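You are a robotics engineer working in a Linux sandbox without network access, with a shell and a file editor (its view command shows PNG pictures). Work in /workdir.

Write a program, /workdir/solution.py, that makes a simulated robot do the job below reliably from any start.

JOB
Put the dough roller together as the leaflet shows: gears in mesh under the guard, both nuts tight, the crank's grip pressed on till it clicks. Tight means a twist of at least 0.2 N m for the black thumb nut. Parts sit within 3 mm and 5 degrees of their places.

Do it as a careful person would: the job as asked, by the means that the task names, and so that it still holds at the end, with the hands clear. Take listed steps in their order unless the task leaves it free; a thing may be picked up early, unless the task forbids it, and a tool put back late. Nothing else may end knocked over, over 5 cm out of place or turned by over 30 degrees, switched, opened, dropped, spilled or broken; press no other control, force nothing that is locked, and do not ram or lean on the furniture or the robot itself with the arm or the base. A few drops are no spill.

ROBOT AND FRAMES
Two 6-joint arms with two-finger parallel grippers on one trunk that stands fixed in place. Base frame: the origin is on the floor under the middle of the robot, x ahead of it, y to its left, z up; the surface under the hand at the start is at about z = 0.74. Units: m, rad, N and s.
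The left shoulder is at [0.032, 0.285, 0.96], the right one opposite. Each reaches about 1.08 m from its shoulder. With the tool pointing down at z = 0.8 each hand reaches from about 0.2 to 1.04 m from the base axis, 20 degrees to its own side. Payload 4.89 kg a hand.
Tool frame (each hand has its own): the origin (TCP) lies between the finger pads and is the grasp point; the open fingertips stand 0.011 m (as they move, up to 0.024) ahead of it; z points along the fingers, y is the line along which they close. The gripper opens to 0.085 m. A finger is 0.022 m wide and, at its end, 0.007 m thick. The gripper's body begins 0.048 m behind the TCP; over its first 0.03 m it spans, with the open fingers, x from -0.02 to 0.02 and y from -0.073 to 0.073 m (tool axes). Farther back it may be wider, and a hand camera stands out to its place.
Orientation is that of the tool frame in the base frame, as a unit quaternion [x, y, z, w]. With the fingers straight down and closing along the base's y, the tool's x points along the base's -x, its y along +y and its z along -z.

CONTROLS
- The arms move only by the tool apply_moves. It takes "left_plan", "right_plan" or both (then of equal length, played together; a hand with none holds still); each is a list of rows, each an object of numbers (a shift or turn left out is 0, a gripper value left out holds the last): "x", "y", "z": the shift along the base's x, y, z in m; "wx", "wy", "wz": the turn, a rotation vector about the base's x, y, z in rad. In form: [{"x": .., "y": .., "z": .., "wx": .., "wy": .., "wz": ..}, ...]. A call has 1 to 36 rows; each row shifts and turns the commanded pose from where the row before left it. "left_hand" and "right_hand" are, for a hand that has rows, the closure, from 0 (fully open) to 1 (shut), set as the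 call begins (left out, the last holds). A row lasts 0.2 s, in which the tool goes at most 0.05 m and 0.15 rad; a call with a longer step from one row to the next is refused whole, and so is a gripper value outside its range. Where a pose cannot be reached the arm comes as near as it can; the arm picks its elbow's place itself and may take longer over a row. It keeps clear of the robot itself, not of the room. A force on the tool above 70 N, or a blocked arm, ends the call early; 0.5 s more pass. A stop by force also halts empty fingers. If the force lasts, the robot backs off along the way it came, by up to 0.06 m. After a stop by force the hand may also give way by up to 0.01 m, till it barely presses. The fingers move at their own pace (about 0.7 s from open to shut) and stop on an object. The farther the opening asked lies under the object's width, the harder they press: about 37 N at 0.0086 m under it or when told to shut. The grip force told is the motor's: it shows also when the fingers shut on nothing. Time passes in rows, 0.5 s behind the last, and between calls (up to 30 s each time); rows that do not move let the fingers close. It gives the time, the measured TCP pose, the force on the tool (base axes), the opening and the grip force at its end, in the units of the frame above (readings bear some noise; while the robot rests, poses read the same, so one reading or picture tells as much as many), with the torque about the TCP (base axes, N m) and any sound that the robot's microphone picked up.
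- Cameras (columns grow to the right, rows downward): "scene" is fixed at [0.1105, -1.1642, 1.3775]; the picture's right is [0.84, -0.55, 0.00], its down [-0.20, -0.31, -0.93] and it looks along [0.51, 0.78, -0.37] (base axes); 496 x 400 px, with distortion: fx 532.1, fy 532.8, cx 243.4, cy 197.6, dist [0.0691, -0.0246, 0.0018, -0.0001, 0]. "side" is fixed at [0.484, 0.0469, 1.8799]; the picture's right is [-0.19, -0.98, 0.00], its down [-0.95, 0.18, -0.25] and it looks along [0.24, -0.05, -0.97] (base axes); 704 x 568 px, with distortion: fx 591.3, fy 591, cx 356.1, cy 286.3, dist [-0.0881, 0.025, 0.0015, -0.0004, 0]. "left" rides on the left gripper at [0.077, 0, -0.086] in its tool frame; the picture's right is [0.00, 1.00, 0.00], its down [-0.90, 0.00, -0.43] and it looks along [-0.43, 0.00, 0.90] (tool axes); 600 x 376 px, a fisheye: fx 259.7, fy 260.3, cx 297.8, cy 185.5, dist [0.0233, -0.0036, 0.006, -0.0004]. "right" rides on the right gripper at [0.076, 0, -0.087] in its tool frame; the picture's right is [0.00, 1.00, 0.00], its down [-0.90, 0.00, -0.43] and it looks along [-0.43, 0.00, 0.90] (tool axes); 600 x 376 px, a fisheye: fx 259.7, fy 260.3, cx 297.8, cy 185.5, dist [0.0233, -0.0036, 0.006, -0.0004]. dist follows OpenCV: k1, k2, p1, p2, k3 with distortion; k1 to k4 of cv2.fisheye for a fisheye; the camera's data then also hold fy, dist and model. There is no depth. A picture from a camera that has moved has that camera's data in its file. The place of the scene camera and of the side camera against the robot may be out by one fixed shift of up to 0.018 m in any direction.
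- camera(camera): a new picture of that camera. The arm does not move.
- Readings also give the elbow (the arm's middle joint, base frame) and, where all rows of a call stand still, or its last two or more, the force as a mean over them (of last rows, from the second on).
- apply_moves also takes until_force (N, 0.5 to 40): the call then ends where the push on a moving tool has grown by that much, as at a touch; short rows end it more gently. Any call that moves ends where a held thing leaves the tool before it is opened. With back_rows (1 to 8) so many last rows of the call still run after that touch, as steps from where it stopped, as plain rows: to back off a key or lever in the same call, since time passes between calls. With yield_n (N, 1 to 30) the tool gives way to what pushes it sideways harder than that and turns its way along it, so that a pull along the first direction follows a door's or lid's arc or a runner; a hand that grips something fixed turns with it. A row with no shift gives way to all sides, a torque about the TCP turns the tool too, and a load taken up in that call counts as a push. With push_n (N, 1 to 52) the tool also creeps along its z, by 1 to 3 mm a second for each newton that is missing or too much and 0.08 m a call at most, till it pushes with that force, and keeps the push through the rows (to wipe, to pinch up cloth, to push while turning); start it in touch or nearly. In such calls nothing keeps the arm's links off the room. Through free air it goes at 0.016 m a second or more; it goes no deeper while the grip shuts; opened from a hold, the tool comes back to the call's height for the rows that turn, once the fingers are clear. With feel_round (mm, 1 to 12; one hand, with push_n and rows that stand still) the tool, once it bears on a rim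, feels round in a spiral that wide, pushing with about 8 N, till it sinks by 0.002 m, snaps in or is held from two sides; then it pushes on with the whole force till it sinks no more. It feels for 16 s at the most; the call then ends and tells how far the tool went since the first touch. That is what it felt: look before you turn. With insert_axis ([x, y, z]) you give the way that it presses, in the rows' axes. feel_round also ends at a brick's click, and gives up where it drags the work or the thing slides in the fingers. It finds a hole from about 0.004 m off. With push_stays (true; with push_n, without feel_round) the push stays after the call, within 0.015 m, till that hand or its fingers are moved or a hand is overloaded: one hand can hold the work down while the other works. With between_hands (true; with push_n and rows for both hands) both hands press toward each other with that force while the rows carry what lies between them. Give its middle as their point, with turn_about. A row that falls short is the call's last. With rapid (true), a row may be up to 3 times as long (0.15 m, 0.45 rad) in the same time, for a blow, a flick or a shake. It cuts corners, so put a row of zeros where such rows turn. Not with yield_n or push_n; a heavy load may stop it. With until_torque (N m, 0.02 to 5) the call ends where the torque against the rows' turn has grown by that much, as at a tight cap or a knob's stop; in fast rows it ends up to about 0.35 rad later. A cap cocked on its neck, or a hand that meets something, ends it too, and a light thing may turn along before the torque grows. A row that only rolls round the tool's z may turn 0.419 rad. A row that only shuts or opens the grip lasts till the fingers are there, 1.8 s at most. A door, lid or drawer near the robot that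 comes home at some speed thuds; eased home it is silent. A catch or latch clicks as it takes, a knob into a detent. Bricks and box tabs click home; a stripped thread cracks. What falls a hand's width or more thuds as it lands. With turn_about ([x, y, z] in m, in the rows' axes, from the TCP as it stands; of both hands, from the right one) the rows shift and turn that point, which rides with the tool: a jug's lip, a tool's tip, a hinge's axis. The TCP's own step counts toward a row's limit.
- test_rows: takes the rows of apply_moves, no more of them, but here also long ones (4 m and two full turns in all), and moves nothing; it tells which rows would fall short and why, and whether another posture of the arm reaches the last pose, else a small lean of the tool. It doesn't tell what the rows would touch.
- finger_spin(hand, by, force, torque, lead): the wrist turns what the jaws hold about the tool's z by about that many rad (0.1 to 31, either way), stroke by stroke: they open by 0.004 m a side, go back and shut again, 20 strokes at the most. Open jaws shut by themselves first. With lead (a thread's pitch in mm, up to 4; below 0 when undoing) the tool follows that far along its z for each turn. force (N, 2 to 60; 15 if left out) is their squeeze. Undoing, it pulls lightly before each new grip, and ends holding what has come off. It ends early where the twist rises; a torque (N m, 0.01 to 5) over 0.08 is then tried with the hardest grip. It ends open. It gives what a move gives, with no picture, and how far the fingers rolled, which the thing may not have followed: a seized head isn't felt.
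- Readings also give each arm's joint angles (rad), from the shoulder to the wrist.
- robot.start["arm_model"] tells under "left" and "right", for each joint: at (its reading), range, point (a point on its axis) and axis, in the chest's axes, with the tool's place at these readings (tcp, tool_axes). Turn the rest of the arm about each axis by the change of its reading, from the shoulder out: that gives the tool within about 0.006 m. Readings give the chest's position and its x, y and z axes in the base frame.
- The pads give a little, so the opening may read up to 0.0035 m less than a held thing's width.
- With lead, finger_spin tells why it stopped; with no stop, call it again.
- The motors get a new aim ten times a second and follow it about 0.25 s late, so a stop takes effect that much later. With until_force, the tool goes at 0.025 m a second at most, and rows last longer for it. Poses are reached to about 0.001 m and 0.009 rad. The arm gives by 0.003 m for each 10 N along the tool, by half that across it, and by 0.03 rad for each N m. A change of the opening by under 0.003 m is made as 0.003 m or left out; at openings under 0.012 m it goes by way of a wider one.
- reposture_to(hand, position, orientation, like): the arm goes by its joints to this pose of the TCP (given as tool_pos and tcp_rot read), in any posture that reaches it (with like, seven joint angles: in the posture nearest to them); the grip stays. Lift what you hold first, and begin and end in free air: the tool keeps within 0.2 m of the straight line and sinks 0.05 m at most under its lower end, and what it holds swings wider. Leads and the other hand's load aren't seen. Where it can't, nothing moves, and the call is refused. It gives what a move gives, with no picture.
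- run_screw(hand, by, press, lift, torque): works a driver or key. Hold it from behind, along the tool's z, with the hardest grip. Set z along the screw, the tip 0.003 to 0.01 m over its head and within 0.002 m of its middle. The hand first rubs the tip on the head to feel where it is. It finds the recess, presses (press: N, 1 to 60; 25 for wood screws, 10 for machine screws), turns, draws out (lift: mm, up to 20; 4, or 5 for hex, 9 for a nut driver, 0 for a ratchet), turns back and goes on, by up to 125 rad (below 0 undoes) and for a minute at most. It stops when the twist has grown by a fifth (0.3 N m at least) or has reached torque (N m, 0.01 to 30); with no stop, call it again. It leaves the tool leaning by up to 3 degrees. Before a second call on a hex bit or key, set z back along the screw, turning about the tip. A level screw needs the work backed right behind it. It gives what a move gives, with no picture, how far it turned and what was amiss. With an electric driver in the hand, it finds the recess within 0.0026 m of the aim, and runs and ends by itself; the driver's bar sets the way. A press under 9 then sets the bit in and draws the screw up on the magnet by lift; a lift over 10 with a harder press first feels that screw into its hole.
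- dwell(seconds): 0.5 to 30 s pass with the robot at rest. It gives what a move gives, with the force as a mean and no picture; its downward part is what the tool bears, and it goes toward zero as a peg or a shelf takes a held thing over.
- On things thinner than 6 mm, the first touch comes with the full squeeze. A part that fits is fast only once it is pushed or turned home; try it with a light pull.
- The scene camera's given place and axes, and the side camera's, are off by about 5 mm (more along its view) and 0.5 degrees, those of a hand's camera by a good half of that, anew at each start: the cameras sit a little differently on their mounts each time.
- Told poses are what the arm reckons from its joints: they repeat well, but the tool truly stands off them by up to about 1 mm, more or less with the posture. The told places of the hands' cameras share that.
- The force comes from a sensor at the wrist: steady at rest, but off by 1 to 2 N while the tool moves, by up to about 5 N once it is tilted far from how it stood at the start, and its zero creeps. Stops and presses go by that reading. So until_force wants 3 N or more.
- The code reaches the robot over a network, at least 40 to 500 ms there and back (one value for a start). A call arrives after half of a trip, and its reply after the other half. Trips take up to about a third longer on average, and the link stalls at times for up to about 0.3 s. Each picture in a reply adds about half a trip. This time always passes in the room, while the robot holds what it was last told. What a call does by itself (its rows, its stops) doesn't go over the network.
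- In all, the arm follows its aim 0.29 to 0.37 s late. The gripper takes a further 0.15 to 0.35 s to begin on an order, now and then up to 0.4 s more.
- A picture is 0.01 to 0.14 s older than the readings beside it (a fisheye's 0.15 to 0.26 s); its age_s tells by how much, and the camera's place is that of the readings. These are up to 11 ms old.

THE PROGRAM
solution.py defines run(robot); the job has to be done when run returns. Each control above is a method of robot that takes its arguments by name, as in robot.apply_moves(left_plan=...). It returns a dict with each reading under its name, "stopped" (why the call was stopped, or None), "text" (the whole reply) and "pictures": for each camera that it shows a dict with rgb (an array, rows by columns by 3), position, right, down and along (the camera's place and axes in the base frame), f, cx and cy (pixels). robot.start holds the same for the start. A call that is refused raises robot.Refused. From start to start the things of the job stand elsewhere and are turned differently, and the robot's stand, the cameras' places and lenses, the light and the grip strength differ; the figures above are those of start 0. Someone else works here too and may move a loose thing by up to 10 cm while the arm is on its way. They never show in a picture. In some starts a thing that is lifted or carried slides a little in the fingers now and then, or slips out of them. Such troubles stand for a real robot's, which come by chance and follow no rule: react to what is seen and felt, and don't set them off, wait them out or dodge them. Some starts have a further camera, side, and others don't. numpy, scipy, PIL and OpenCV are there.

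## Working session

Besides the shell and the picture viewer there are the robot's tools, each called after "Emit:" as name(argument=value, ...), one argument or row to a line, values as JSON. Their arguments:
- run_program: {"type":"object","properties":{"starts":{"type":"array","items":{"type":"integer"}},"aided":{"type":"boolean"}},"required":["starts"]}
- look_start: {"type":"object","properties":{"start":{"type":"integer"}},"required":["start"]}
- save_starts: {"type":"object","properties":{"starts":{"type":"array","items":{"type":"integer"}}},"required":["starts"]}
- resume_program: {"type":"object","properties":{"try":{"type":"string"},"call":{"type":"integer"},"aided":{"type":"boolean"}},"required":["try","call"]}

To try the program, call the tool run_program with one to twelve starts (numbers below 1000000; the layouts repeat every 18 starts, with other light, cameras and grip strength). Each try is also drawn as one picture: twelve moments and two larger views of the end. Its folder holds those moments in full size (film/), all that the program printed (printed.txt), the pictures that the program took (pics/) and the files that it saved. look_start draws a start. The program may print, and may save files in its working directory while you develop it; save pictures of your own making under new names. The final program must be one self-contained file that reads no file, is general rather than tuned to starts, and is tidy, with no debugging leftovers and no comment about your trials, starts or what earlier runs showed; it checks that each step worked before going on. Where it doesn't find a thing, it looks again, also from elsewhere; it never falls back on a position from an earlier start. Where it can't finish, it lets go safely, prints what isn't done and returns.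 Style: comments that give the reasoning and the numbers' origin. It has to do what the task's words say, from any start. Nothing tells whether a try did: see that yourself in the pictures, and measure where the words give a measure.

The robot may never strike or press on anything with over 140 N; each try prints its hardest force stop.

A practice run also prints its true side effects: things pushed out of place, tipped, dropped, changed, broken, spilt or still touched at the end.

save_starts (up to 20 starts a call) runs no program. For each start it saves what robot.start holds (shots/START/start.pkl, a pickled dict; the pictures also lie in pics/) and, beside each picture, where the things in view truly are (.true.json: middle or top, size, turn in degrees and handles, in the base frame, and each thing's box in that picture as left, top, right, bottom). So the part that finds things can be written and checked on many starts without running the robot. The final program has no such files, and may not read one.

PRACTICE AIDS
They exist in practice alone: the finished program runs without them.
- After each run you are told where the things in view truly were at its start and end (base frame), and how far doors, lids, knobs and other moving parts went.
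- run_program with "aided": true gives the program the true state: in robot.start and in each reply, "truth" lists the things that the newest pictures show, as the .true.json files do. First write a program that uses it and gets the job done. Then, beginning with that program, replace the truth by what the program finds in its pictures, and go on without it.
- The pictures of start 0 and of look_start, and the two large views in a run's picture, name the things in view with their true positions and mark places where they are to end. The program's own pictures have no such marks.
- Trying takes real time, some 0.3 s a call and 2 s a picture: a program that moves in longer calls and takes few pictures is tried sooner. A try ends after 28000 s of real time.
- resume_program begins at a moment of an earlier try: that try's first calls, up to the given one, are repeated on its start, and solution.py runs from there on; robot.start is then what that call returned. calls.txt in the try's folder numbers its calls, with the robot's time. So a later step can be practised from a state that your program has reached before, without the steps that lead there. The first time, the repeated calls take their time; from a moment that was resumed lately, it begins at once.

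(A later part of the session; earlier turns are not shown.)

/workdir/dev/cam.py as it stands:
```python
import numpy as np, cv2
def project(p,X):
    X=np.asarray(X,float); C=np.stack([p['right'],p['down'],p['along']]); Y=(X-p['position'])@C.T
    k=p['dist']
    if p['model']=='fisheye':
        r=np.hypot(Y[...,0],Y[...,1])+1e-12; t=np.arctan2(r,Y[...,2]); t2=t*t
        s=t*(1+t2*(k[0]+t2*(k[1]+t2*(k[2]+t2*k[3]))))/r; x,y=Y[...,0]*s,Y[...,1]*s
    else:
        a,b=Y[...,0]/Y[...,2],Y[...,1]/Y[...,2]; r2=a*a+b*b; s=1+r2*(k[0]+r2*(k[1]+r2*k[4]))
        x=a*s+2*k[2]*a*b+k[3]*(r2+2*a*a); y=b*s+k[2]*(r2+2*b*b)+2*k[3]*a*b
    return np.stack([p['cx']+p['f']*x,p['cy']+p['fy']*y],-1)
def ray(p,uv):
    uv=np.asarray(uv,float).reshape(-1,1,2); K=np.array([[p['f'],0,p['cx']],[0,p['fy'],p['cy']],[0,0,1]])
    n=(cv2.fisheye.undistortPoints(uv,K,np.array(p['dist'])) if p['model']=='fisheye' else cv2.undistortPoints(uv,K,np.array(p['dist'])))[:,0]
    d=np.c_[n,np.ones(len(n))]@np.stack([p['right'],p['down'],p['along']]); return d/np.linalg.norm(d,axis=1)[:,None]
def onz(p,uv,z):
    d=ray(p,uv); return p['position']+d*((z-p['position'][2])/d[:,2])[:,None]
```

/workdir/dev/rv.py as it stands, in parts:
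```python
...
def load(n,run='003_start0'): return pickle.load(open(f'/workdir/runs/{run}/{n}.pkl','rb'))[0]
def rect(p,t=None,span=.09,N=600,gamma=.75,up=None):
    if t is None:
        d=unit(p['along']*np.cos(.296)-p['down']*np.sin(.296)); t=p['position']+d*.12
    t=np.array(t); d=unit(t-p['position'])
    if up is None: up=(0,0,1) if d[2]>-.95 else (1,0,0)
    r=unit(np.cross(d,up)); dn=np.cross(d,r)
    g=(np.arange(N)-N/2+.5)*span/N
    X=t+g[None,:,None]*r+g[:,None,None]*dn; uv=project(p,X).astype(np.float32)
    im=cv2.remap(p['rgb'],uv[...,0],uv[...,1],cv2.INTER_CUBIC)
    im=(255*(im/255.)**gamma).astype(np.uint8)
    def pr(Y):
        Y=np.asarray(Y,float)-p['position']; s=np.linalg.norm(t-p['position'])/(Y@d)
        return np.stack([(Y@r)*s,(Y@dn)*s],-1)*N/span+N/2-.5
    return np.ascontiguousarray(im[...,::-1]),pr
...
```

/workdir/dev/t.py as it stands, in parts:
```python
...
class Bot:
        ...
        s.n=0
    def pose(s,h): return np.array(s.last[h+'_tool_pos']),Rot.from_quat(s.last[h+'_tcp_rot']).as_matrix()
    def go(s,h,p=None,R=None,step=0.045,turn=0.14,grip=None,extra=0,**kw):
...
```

View /workdir/dev/m.png

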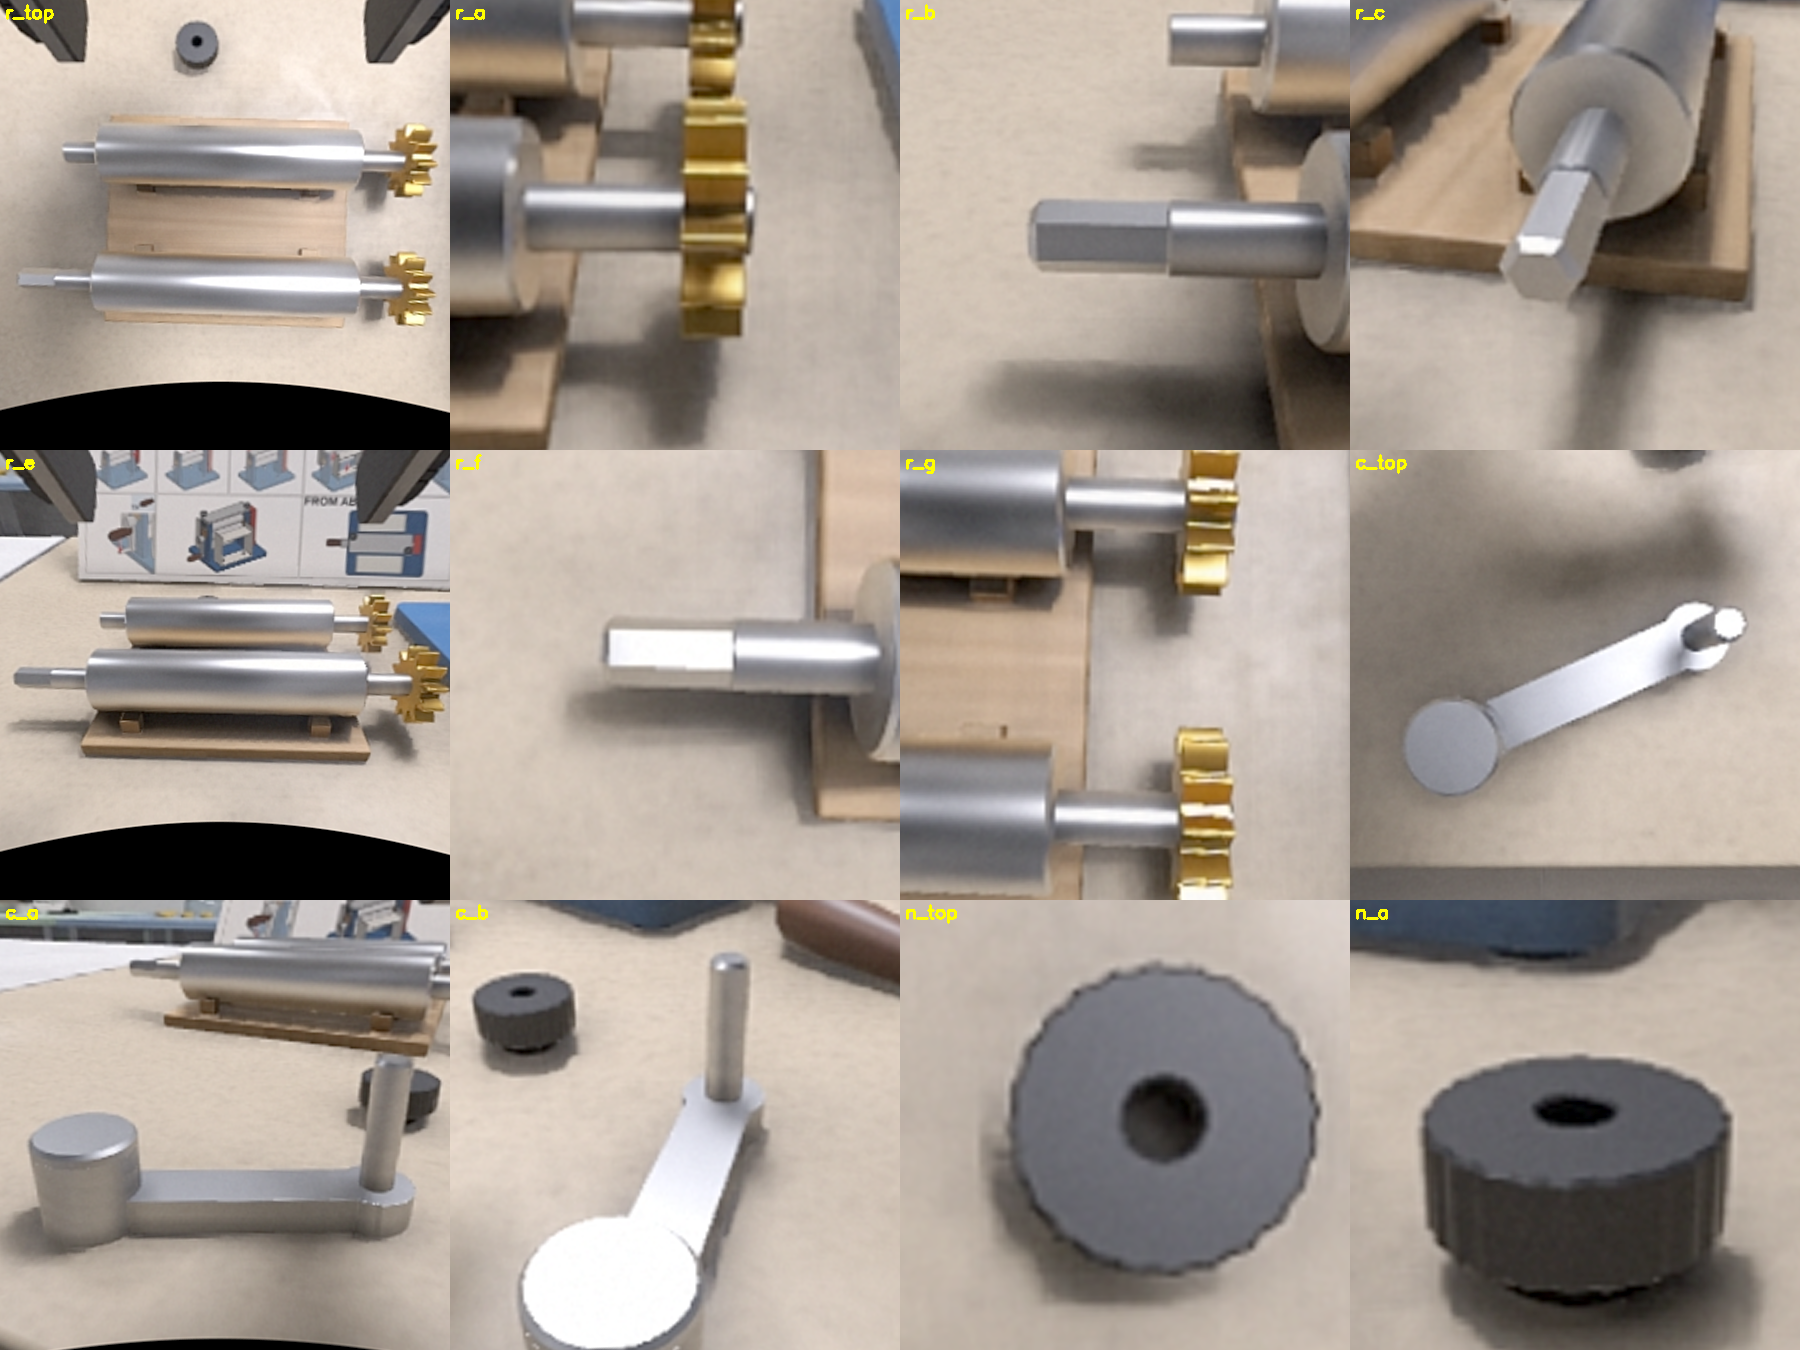

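View /workdir/dev/m2.png

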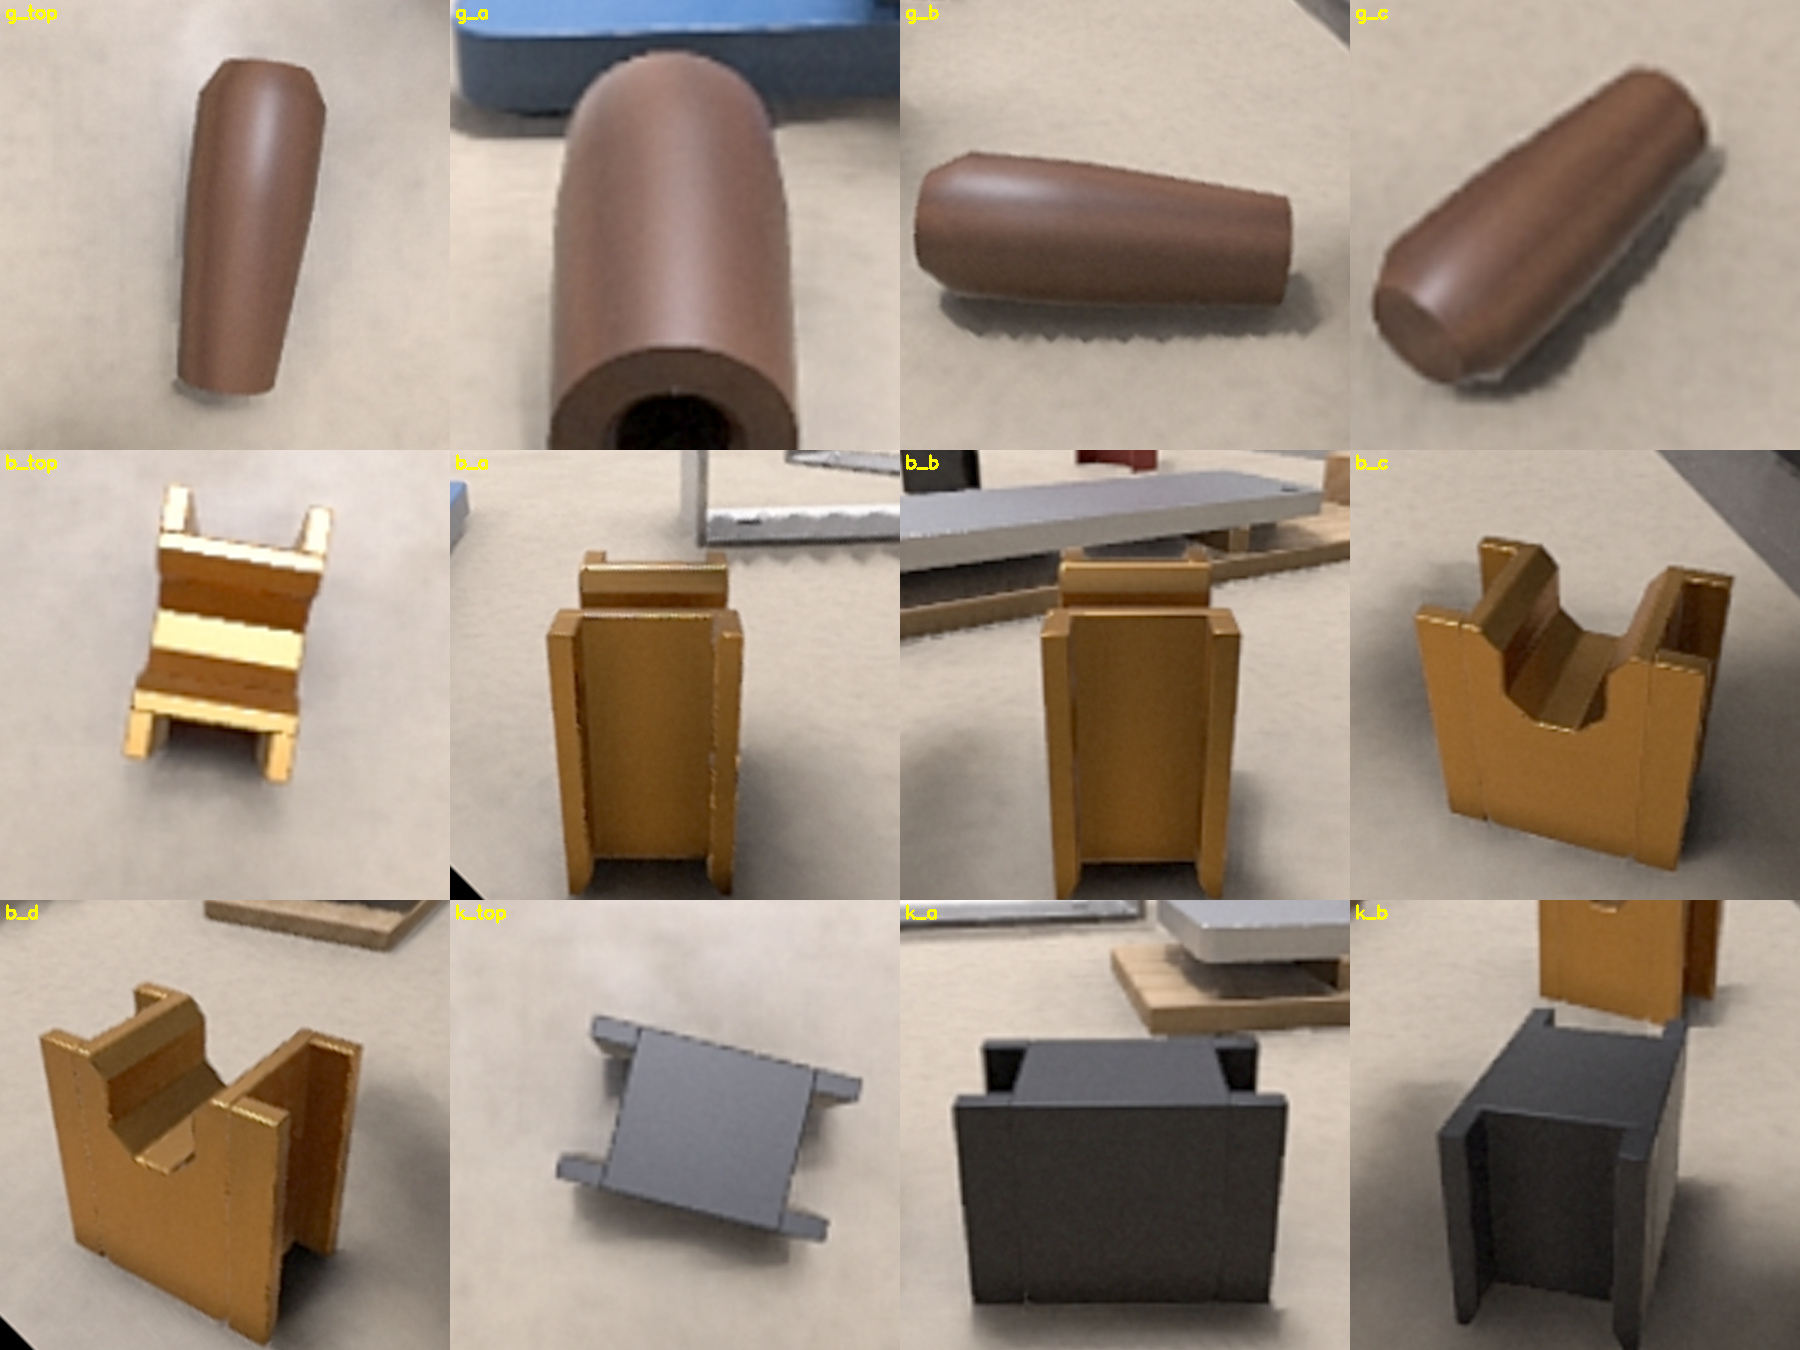

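View /workdir/dev/m3.png

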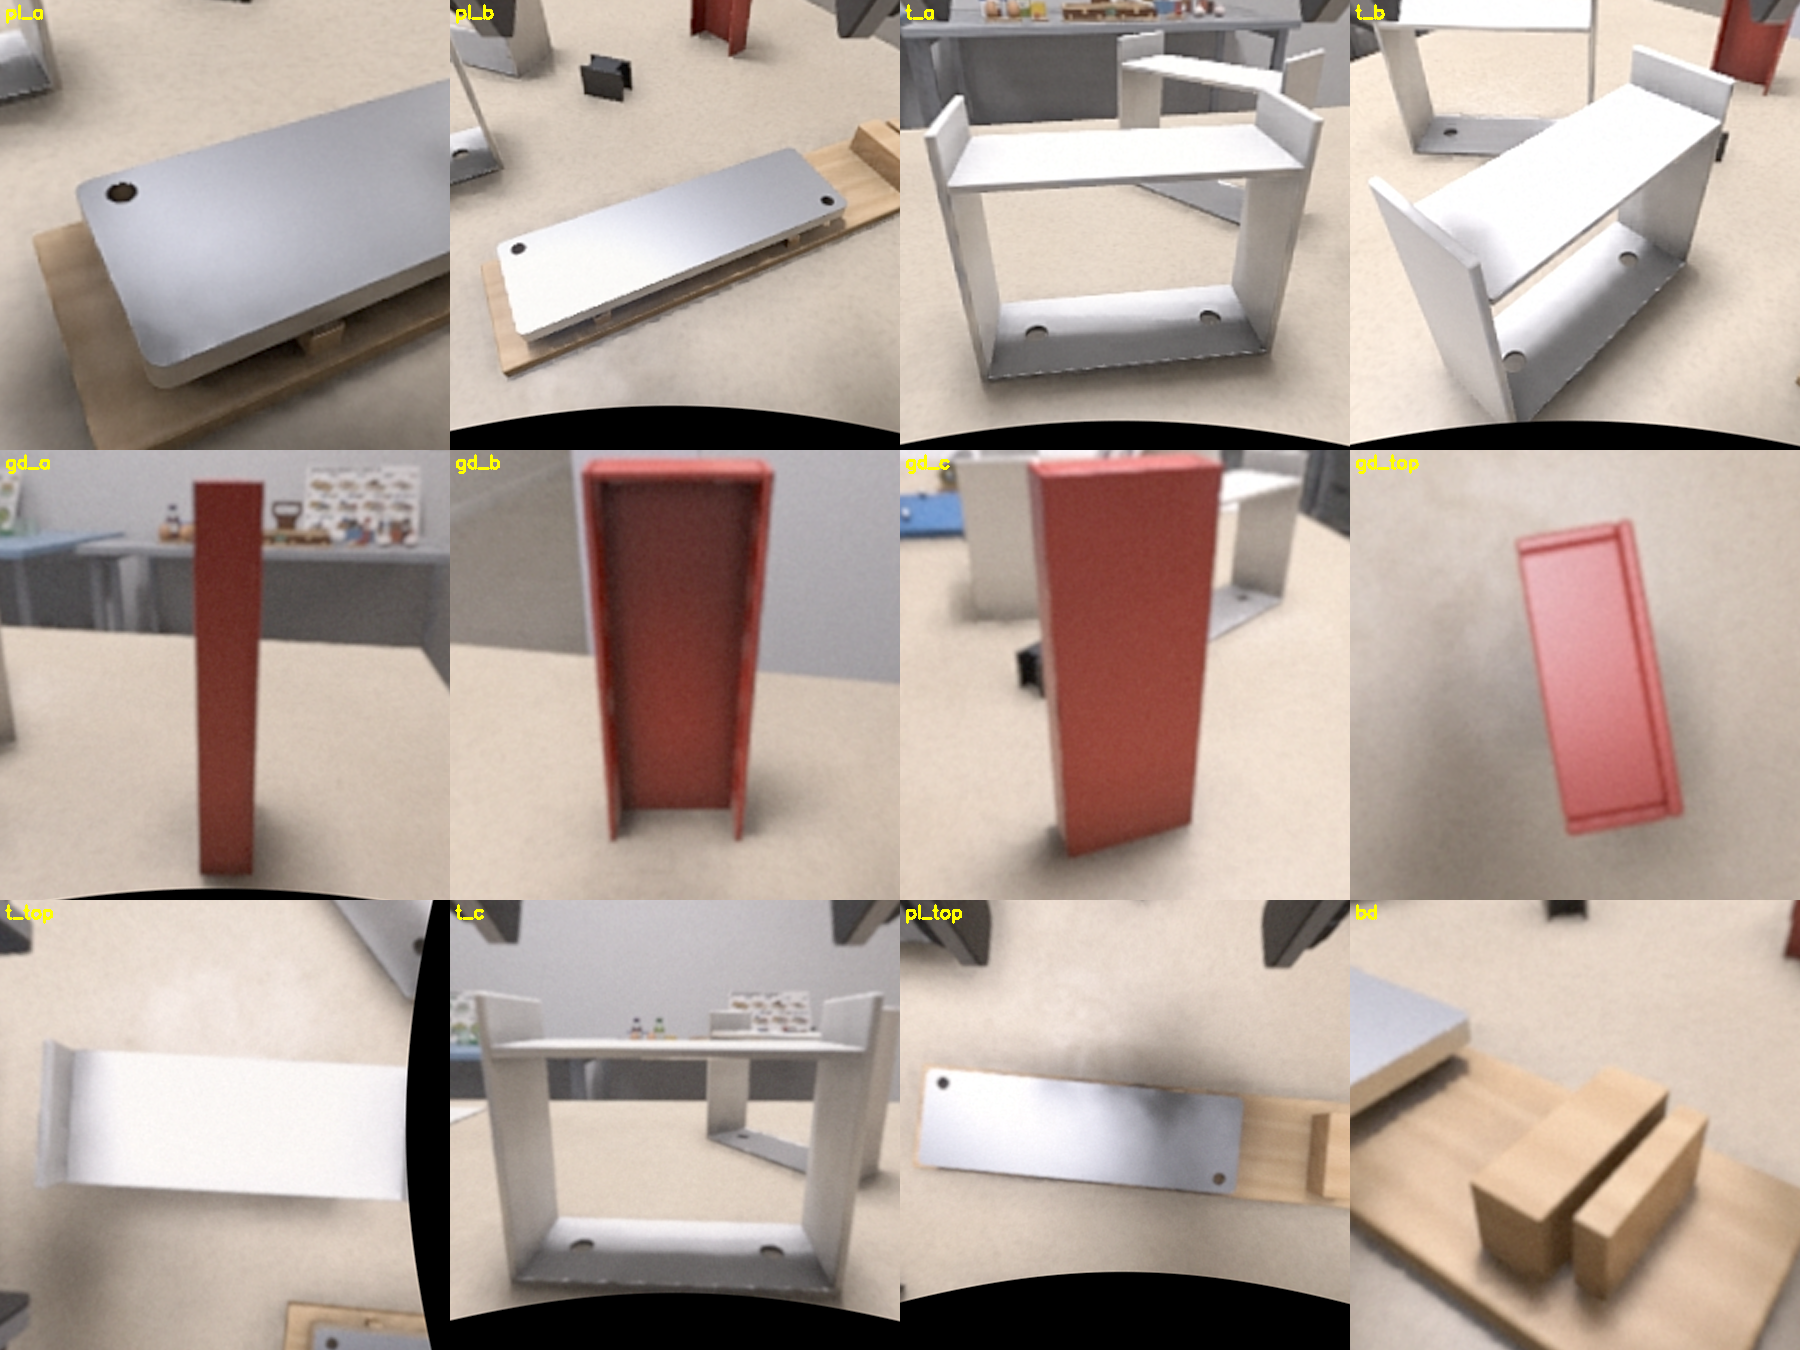

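```bash
mkdir -p /workdir/src; cd /workdir/src; cat > a_base.py <<'E'
import itertools

import cv2
import numpy as np
from scipy import ndimage
from scipy.spatial import ConvexHull
from scipy.spatial.transform import Rotation

MM = 0.001
EX, EY, EZ = np.eye(3)
HANDS = ("left", "right")


# ---------------------------------------------------------------------------------------------
# Poses: 4 x 4 matrices, in metres
# ---------------------------------------------------------------------------------------------

def unit(v):
    v = np.asarray(v, float)
    return v / (np.linalg.norm(v, axis=-1, keepdims=True) + 1e-12)


def pose(rotation=None, position=(0, 0, 0)):
    T = np.eye(4)
    if rotation is not None:
        T[:3, :3] = rotation
    T[:3, 3] = position
    return T


def shift(x=0.0, y=0.0, z=0.0):
    return pose(None, (x, y, z))


def turn(axis, degrees):
    return pose(cv2.Rodrigues(np.radians(degrees) * np.asarray(axis, float))[0])


def inverse(T):
    return pose(T[:3, :3].T, -T[:3, :3].T @ T[:3, 3])


def apply(T, points):
    return np.asarray(points, float) @ T[:3, :3].T + T[:3, 3]


def moved(T, by):
    return pose(T[:3, :3], T[:3, 3] + by)


def twisted(T, twist):
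    """T shifted by twist[:3] and turned about its own origin by twist[3:], in the outer axes."""
    return pose(cv2.Rodrigues(np.array(twist[3:], float))[0] @ T[:3, :3], T[:3, 3] + twist[:3])


def twist_between(A, B):
    return np.r_[B[:3, 3] - A[:3, 3], Rotation.from_matrix(B[:3, :3] @ A[:3, :3].T).as_rotvec()]


def gap_between(A, B):
    """Distance (m) and angle (degrees) between two poses."""
    twist = twist_between(A, B)
    return np.linalg.norm(twist[:3]), np.degrees(np.linalg.norm(twist[3:]))


def axes_from(z, y):
    """The rotation with this z axis whose y axis lies nearest to the given one."""
    z = unit(z)
    x = unit(np.cross(y, z))
    return np.stack([x, np.cross(z, x), z], 1)
E
cat > b_shape.py <<'E'


# ---------------------------------------------------------------------------------------------
# Shapes: unions of convex solids. They are given in mm and kept in metres.
# ---------------------------------------------------------------------------------------------

def along_axis(u, v, w, axis):
    """Points from section coordinates (u, v) and a run w along the axis 'x', 'y' or 'z'."""
    u, v, w = np.broadcast_arrays(u, v, w)
    return np.stack({"x": (w, u, v), "y": (u, w, v), "z": (u, v, w)}[axis], -1) * MM


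class Solid:
    """A convex body with its straight edges, its round edges and, if turned, its mantle."""

    def __init__(self, corners, lines=(), rings=(), mantle=None):
        self.corners, self.lines, self.rings, self.mantle = corners, lines, rings, mantle
        planes = ConvexHull(corners).equations
        self.planes = planes[np.unique(planes.round(5) + 0.0, axis=0, return_index=True)[1]]


def prism(section, start, end, axis="z"):
    u, v = np.array(section, float).T
    low, high = along_axis(u, v, start, axis), along_axis(u, v, end, axis)
    before, after = unit(low - np.roll(low, 1, 0)), unit(np.roll(low, -1, 0) - low)
    sharp = (before * after).sum(1) < 0.8
    lines = [*zip(low, np.roll(low, 1, 0)), *zip(high, np.roll(high, 1, 0)),
             *zip(low[sharp], high[sharp])]
    return Solid(np.r_[low, high], lines)


def box(x0, x1, y0, y1, z0, z1):
    return prism([(x0, y0), (x1, y0), (x1, y1), (x0, y1)], z0, z1)


def rounded(x0, x1, y0, y1, radius):
    corners = [(x1 - radius, y1 - radius), (x0 + radius, y1 - radius),
               (x0 + radius, y0 + radius), (x1 - radius, y0 + radius)]
    return [(x + radius * np.cos(a), y + radius * np.sin(a))
            for k, (x, y) in enumerate(corners) for a in np.radians(90 * k + np.arange(4) * 30)]


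def ring(radius, at, centre=(0, 0), axis="z"):
    return along_axis(*centre, at, axis), np.eye(3)["xyz".index(axis)], radius * MM


def lathe(profile, centre=(0, 0), axis="z", creases=(0, -1)):
    """A convex turned body from (run, radius) pairs; creases tells which of them show as edges."""
    run, radius = np.array(profile, float).T
    angle = np.arange(12)[:, None] * np.pi / 6
    corners = along_axis(centre[0] + radius * np.cos(angle), centre[1] + radius * np.sin(angle),
                         run, axis).reshape(-1, 3)
    rings = [ring(r, w, centre, axis) for w, r in profile]
    return Solid(corners, (), [rings[k] for k in creases], rings)


def stack_planes(solids):
    """All planes as one array (solid, face, 4), padded with planes that hold everything."""
    planes = np.zeros((len(solids), max(len(s.planes) for s in solids), 4))
    planes[..., 3] = -10.0
    for row, solid in zip(planes, solids):
        row[:len(solid.planes)] = solid.planes
    return planes


class Shape:
    """Solids, plus sample points on the edges and mantles that a camera can make out."""

    def __init__(self, solids, holes=(), step=2.0):
        self.solids, self.planes = solids, stack_planes(solids)
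        self.corners = np.concatenate([s.corners for s in solids])
        self.low, self.high = self.corners.min(0), self.corners.max(0)
        self.middle = (self.low + self.high) / 2
        self.radius = np.linalg.norm(self.corners - self.middle, axis=1).max()
        self.step = step * MM
        self._sample_edges(holes)
        self._sample_mantles()

    def _spread(self, length):
        count = max(1, int(length / self.step + 0.4))
        return (np.arange(count)[:, None] + 0.5) / count

    def _ring_samples(self, centre, axis, radius):
        u, v = np.roll(axis, 1), np.roll(axis, 2)
        angle = 2 * np.pi * self._spread(max(2 * np.pi * radius, 12 * self.step))
        return np.c_[centre + radius * (np.cos(angle) * u + np.sin(angle) * v),
                     np.cos(angle) * v - np.sin(angle) * u]

    def _sample_edges(self, holes):
        straight = [np.zeros((0, 6))]
        for a, b in (line for s in self.solids for line in s.lines):
            points = a + (b - a) * self._spread(np.linalg.norm(b - a))
            straight.append(np.c_[points, np.tile(unit(b - a), (len(points), 1))])
        straight = np.concatenate(straight)
        # An edge that lies in a flat face of the union, or inside it, does not show.
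        u = unit(np.cross(straight[:, 3:], (0.31, 0.52, 0.8)))
        v = np.cross(straight[:, 3:], u)
        filled = sum(self.distance(straight[:, :3] + 0.2 * MM * (np.cos(a) * u + np.sin(a) * v)) < 0
                     for a in np.arange(16) * np.pi / 8)
        rings = [r for s in self.solids for r in s.rings] + list(holes)
        self.edges = np.concatenate([straight[(filled != 8) & (filled < 14)]]
                                    + [self._ring_samples(*r) for r in rings])

    def _sample_mantles(self):
        rows = [np.zeros((0, 8))]
        for mantle in (s.mantle for s in self.solids if s.mantle):
            for (a, axis, ra), (b, _, rb) in zip(mantle, mantle[1:]):
                run = (b - a) @ axis
                t = self._spread(abs(run))
                rows.append(np.c_[a + (b - a) * t, np.tile(axis, (len(t), 1)), ra + (rb - ra) * t,
                                  np.full(len(t), (rb - ra) / run)])
        self.mantles = np.concatenate(rows)

    def distance(self, points):
        """Distance to the nearest face plane: exact before a face, too small beside a corner."""
        flat = self.planes.reshape(-1, 4)
        heights = (flat[:, :3] @ points.T + flat[:, 3:]).reshape(*self.planes.shape[:2], -1)
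        return heights.max(1).min(0)

    def outline(self, eye):
        """Points and tangents of all edges, and of the mantles' outlines as seen from eye."""
        centre, axis, radius, slope = np.split(self.mantles, [3, 6, 7], 1)
        run = ((eye - centre) * axis).sum(1, keepdims=True)
        across = eye - centre - run * axis
        cosine = (radius + slope * run) / (np.linalg.norm(across, axis=1, keepdims=True) + 1e-9)
        real = np.abs(cosine[:, 0]) < 0.98
        u = unit(across)
        v = np.cross(axis, u) * np.sqrt(np.maximum(0, 1 - cosine ** 2))
        rows = [np.c_[centre + radius * out, unit(axis + slope * out)][real]
                for out in (cosine * u + v, cosine * u - v)]
        return np.split(np.concatenate([self.edges] + rows), 2, 1)

    def hides(self, eye, points, grow=-0.15 * MM):
        """Whether the line from eye to each point passes through the shape, grown by so much."""
        hidden = np.zeros(len(points), bool)
        sight = points - eye
        nearest = np.clip(sight @ (self.middle - eye) / (sight ** 2).sum(1), 0, 1)
        close = np.linalg.norm(eye + nearest[:, None] * sight - self.middle, axis=1) < self.radius + 0.005
        if close.any():
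            flat = self.planes.reshape(-1, 4).astype(np.float32)
            rate = flat[:, :3] @ sight[close].T.astype(np.float32) + np.float32(1e-12)
            meet = -(flat[:, :3] @ eye + flat[:, 3] - grow).astype(np.float32)[:, None] / rate
            size = (*self.planes.shape[:2], -1)
            enter = np.where(rate < 0, meet, 0).reshape(size).max(1)
            leave = np.where(rate > 0, meet, 1).reshape(size).min(1)
            hidden[close] = (np.maximum(enter, 0) < np.minimum(leave, 1)).any(0)
        return hidden
E
cat > d_view.py <<'E'


# ---------------------------------------------------------------------------------------------
# Pictures, and fitting shapes to their edges
# ---------------------------------------------------------------------------------------------

class View:
    """One picture. Its camera is the told one, corrected by the mount that was measured for it."""

    def __init__(self, name, picture, mounts, tool=None, opening=None):
        self.name, self.mounts, self.tool, self.opening = name, mounts, tool, opening
        self.rgb = np.asarray(picture["rgb"])
        axes = np.stack([picture[k] for k in ("right", "down", "along")], 1)
        self.told = pose(Rotation.from_matrix(axes).as_matrix(), picture["position"])
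        self.focal = np.array([picture["f"], picture.get("fy", picture["f"])])
        self.centre = np.array([picture["cx"], picture["cy"]])
        self.dist = np.r_[picture.get("dist", ()), np.zeros(5)]
        self.fisheye = picture.get("model") == "fisheye"
        self.slack = np.eye(4)
        self.smooth = cv2.GaussianBlur(self.rgb.astype(np.float32), (0, 0), 0.7)

    @property
    def camera(self):
        return self.told @ self.mounts[self.name] @ self.slack

    def project(self, points):
        x, y, z = np.moveaxis(apply(inverse(self.camera), points), -1, 0)
        k = self.dist
        if self.fisheye:
            radius = np.hypot(x, y) + 1e-12
            angle = np.arctan2(radius, z)
            a2 = np.minimum(angle, 1.4) ** 2
            scale = angle * (1 + a2 * (k[0] + a2 * (k[1] + a2 * (k[2] + a2 * k[3])))) / radius
            return np.stack([x * scale, y * scale], -1) * self.focal + self.centre
        x, y = x / np.maximum(z, 1e-3), y / np.maximum(z, 1e-3)
        r2 = np.minimum(x * x + y * y, 1.2)
        scale = 1 + r2 * (k[0] + r2 * (k[1] + r2 * k[4]))
        return np.stack([x * scale + 2 * k[2] * x * y + k[3] * (r2 + 2 * x * x),
                         y * scale + 2 * k[3] * x * y + k[2] * (r2 + 2 * y * y)], -1) * self.focal + self.centre

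    def inside(self, pixels, margin=4):
        height, width = self.rgb.shape[:2]
        u, v = pixels[..., 0], pixels[..., 1]
        good = (u > margin) & (u < width - 1 - margin) & (v > margin) & (v < height - 1 - margin)
        if self.fisheye:  # the lens's image circle just fills the picture's width
            good &= np.linalg.norm(pixels - self.centre, axis=-1) < 0.485 * width - margin
        return good

    def sample(self, image, pixels, how=cv2.INTER_LINEAR):
        pixels = pixels.astype(np.float32)
        return cv2.remap(image, pixels[..., 0], pixels[..., 1], how, borderMode=cv2.BORDER_REPLICATE)

    def free(self, points, others):
        """Whether points show in the picture, past the own gripper and the (shape, pose) others."""
        eye = self.camera[:3, 3]
        good = self.inside(self.project(points))
        blockers = [(shape, T, 0.3 * MM) for shape, T in others]
        if self.tool is not None:
            blockers.append((gripper_shape(self.opening), self.tool, 1.2 * MM))
        for shape, T, grow in blockers:
            back = inverse(T)
            good[good] = ~shape.hides(apply(back, eye), apply(back, points[good]), grow)
        return good

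    def visible_edges(self, shape, T, others=()):
        """The shape's edge samples that show here, with their tangents, in the shape's frame."""
        eye = apply(inverse(T), self.camera[:3, 3])
        points, tangents = shape.outline(eye)
        good = np.abs((unit(points - eye) * tangents).sum(1)) < 0.96
        good[good] = self.free(apply(T, points[good]), others)
        good[good] = ~shape.hides(eye, points[good])
        return points[good], tangents[good]

    def edge_frames(self, points, tangents):
        """Pixels, edge normals, and how far each edge moves along its normal per metre of shift."""
        pixels = self.project(points[:, None] + np.r_[np.zeros((1, 3)), 1e-5 * np.eye(3)])
        rates = (pixels[:, 1:] - pixels[:, :1]) / 1e-5
        along = unit(np.einsum("nk,nkj->nj", tangents, rates))
        normals = np.c_[-along[:, 1], along[:, 0]]
        return pixels[:, 0], normals, np.einsum("nkj,nj->nk", rates, normals)

    def find_edges(self, pixels, normals, reach):
        """The offset (px) of the likeliest edge along each normal, and its strength from 0 to 1."""
        stride = 0.5
        count = int(np.ceil((reach + 1.5) / stride))
        offsets = np.arange(-count, count + 1) * stride
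        line = pixels[:, None] + offsets[:, None] * normals[:, None]
        side = 1.2 * np.c_[normals[:, 1], -normals[:, 0]][:, None]
        left, middle, right = (self.sample(self.smooth, line + s * side, cv2.INTER_CUBIC) for s in (-1, 0, 1))
        profile = (left + middle + right) / 3
        slope = np.linalg.norm(profile[:, 2:] - profile[:, :-2], axis=2)
        sideways = np.linalg.norm(right - left, axis=2)[:, 2:-2] / 2.4
        before, here, after = slope[:, :-2], slope[:, 1:-1], slope[:, 2:]
        # An edge counts where it peaks, stands out of the grain and runs the way the model's does.
        strength = here ** 2 / (here ** 2 + 6.0 ** 2 + (2.5 * sideways) ** 2) * ((here >= before) & (here > after))
        merit = strength * (here + 1e-3) ** 0.3 * np.exp(-0.5 * (offsets[2:-2] / (0.7 * reach)) ** 2)
        pick = np.arange(len(pixels)), merit.argmax(1)
        bend = np.minimum(before[pick] - 2 * here[pick] + after[pick], -1e-6)
        fine = np.clip(0.5 * (before[pick] - after[pick]) / bend, -0.5, 0.5)
        return offsets[2:-2][pick[1]] + fine * stride, strength[pick]

    def edge_terms(self, T, edges, reach):
        """Least-squares terms of edges at pose T: base-frame points, rates, offsets and weights."""
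        points = apply(T, edges[0])
        pixels, normals, rates = self.edge_frames(points, edges[1] @ T[:3, :3].T)
        return (points, rates, *self.find_edges(pixels, normals, reach))


def twist_rows(points, rates, origin):
    return np.c_[rates, np.cross(points - origin, rates)]


def robust_step(rows, offsets, strength, scale, prior, pull):
    """A step that fits the offsets, disregarding those that stay far off (Geman-McClure weights)."""
    step = np.zeros(rows.shape[1])
    for width in (2.0 * scale, 1.4 * scale, scale, scale):
        weight = strength / (1 + ((offsets - rows @ step) / width) ** 2) ** 2
        normal = (rows.T * weight) @ rows + np.diag(prior)
        step = np.linalg.solve(normal, (rows.T * weight) @ offsets + prior * pull)
    return step, normal
E
cat > c_grip.py <<'E'


def finger_lead(opening):
    """How far the fingertips stand ahead of the TCP. The fingers swing on 57.5 mm links, which
    gives the 11 mm (open) to 24 mm (nearly shut) of the robot's description."""
    return (np.sqrt(57.5 ** 2 - (opening / MM / 2 - 5.5) ** 2) - 33.0) * MM


def link(a, b, radius, half_width):
    a, b = np.array(a, float), np.array(b, float)
    run = unit(b - a) * radius
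    side = np.array([-run[1], run[0]])
    return prism([a - run + side, b + run + side, b + run - side, a - run - side], -half_width, half_width, "x")


_GRIPPERS = {}


def gripper_shape(opening):
    """The gripper in its tool frame, as it hides things from its own camera."""
    key = int(round(opening / (0.5 * MM)))
    if key not in _GRIPPERS:
        inner, tip = key / 4, finger_lead(key * 0.5 * MM) / MM
        solids = [box(-30, 30, -38, 38, -140, -66)]
        for s in (1, -1):
            solids += [box(-11, 11, s * inner, s * (inner + 7.5), tip - 37.5, tip),
                       link((s * (inner + 8), tip - 24), (s * (inner + 8), tip - 44), 6, 8),
                       link((s * (inner + 8), tip - 44), (s * (inner + 25.5), tip - 51), 6.5, 14),
                       link((s * 13, -77.5), (s * (inner + 7.5), tip - 44.5), 6, 19.5),
                       link((s * (55 + inner / 6), -64 - inner * 0.56), (s * (inner + 25.5), tip - 51), 6, 14)]
        _GRIPPERS[key] = Shape(solids, step=6)
    return _GRIPPERS[key]
E
cd ../dev; cat > core.py <<'E'
import glob,pickle,json
for _f in ['a_base','b_shape','c_grip','d_view']: exec(compile(open(f'/workdir/src/{_f}.py').read(),_f,'exec'))
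def tool_of(r,h): return pose(Rotation.from_quat(r[h+'_tcp_rot']).as_matrix(),r[h+'_tool_pos'])
def loadv(fn,mounts):
    p,r=pickle.load(open(fn,'rb'))
    h=min(HANDS,key=lambda h:np.linalg.norm(np.array(r[h+'_tool_pos'])-p['position']))
    v=View(h,p,mounts,tool_of(r,h),r[h+'_grip_width']); v.tag=fn.split('/')[-1][:-4]; return v
def overlay(v,items,target=None,span=None,N=600,others=(),gamma=.75,up=None):
    eye=v.camera[:3,3]
    if target is None: target=apply(items[0][1],items[0][0].middle)
    if span is None: span=items[0][0].radius*2.3
    d=unit(target-eye)
    if up is None: up=EZ if d[2]>-.95 else EX
    r=unit(np.cross(d,up)); dn=np.cross(d,r); g=(np.arange(N)-N/2+.5)*span/N
    uv=v.project(target+g[None,:,None]*r+g[:,None,None]*dn).astype(np.float32)
    im=cv2.remap(v.rgb,uv[...,0],uv[...,1],cv2.INTER_CUBIC); im=np.ascontiguousarray((255*(im/255.)**gamma).astype(np.uint8)[...,::-1])
    for k,(sh,T) in enumerate(items):
        P,_=v.visible_edges(sh,T,[o for o in list(items)+list(others) if o[1] is not T]); Y=apply(T,P)-eye
        s=np.linalg.norm(target-eye)/np.maximum(Y@d,1e-3); q=np.c_[(Y@r)*s,(Y@dn)*s]*N/span+N/2-.5
        for x in q[(np.abs(q)<2*N).all(1)]: cv2.circle(im,tuple(int(a) for a in x*16),17,[(0,255,0),(255,0,255),(0,0,255),(255,255,0)][k%4],-1,cv2.LINE_AA,4)
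    cv2.putText(im,getattr(v,'tag',''),(5,18),0,.6,(0,255,255),2); return im
def sheet(ims,cols,fn='m.png'):
    ims=list(ims)
    while len(ims)%cols: ims.append(np.zeros_like(ims[0]))
    cv2.imwrite('/workdir/dev/'+fn,np.vstack([np.hstack(ims[i:i+cols]) for i in range(0,len(ims),cols)]))
E
cat > tri.py <<'E'
from rv import *
import rv
def rr(n,span,N,uv,cell):
    p=load(n); d=unit(p['along']*np.cos(.296)-p['down']*np.sin(.296)); up=(0,0,1) if d[2]>-.95 else (1,0,0)
    r=unit(np.cross(d,up)); dn=np.cross(d,r); g=(np.array(uv)%N-N/2+.5)*span/N
    return p['position'],unit(d*.12+g[0]*r+g[1]*dn)
def tri(*rays):
    A=sum(np.eye(3)-np.outer(d,d) for o,d in rays); b=sum((np.eye(3)-np.outer(d,d))@o for o,d in rays); return np.linalg.solve(A,b)
def F(X): 
    a=np.radians(-1);return np.round((np.array(X)-[.799,.034,.74])@np.array([[np.cos(a),-np.sin(a),0],[np.sin(a),np.cos(a),0],[0,0,1]])*1000,1)
ft=lambda uv:rr('f_top',.14,600,uv,0); fa=lambda uv:rr('f_a',.13,600,uv,0); fb=lambda uv:rr('f_b',.14,600,uv,0)
pa=lambda uv:rr('p1_a',.12,600,uv,0); pc=lambda uv:rr('p1_c',.12,600,uv,0); p2=lambda uv:rr('p2_top',.1,600,uv,0)
def pl(r,ax,val):
    o,d=r; return F(o+d*(val-o[ax])/d[ax])
print('stud2',F(tri(ft((384,67)),fa((871,30)),fb((1358,58)))))
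print('stud1',F(tri(fa((1034,283)),pa((818,665)),pc((319,65)))))
print('peg',F(tri(ft((208,254)),fa((783,380)),fb((1416,462)))),F(tri(ft((406,255)),fa((962,304)),fb((1474,313)))),F(tri(ft((206,403)),fa((853,518)),fb((1613,492)))))
print('posttop',F(tri(ft((230,75)),fa((772,92)),fb((1298,133)))),F(tri(ft((229,113)),fa((783,104)),fb((1331,138)))))
print('postfoot',F(tri(ft((264,209)),fa((817,334)),fb((1383,418)))))
for uv in [(782,770),(850,770),(857,780),(957,780),(1030,770),(860,1024),(874,1026),(881,1034),(881,1060),(893,1071),(918,1071),(930,1060)]: print(uv,pl(pa(uv),0,.799-.109))
for uv in [(832,808),(927,808),(880,801),(880,820),(823,835),(935,835),(880,828),(880,866)]: print(uv,pl(p2(uv),2,.74+.024))
E
python3 tri.py
```

```text
stud2 [ 67.5 -23.2 179.5]
stud1 [-98.7  18.3 181.9]
peg [29.5 57.2 17.1] [ 30.3 -63.3  17.8] [-61.5  56.5  17.8]
posttop [ 73.2  24.7 160.4] [ 60.5  24.6 159.6]
postfoot [60.2 24.8  6.7]
(782, 770) [-109.4   24.3  161.4]
(850, 770) [-109.2    9.9  161.4]
(857, 780) [-109.2    8.5  159.3]
(957, 780) [-108.8  -12.8  159.3]
(1030, 770) [-108.5  -28.2  161.4]
(860, 1024) [-109.2    8.8  102.3]
(874, 1026) [-109.1    5.5  101.8]
(881, 1034) [-109.1    3.8   99.7]
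(881, 1060) [-109.1    3.9   92.7]
(893, 1071) [-109.     1.    89.8]
(918, 1071) [-108.9   -5.1   89.7]
(930, 1060) [-108.9   -8.    92.7]
(832, 808) [108.4  24.1  24. ]
(927, 808) [109.4 -15.2  24. ]
(880, 801) [111.8   4.4  24. ]
(880, 820) [103.9   4.2  24. ]
(823, 835) [97.  27.5 24. ]
(935, 835) [ 98.2 -18.7  24. ]
(880, 828) [100.5   4.1  24. ]
(880, 866) [84.7  3.8 24. ]
```

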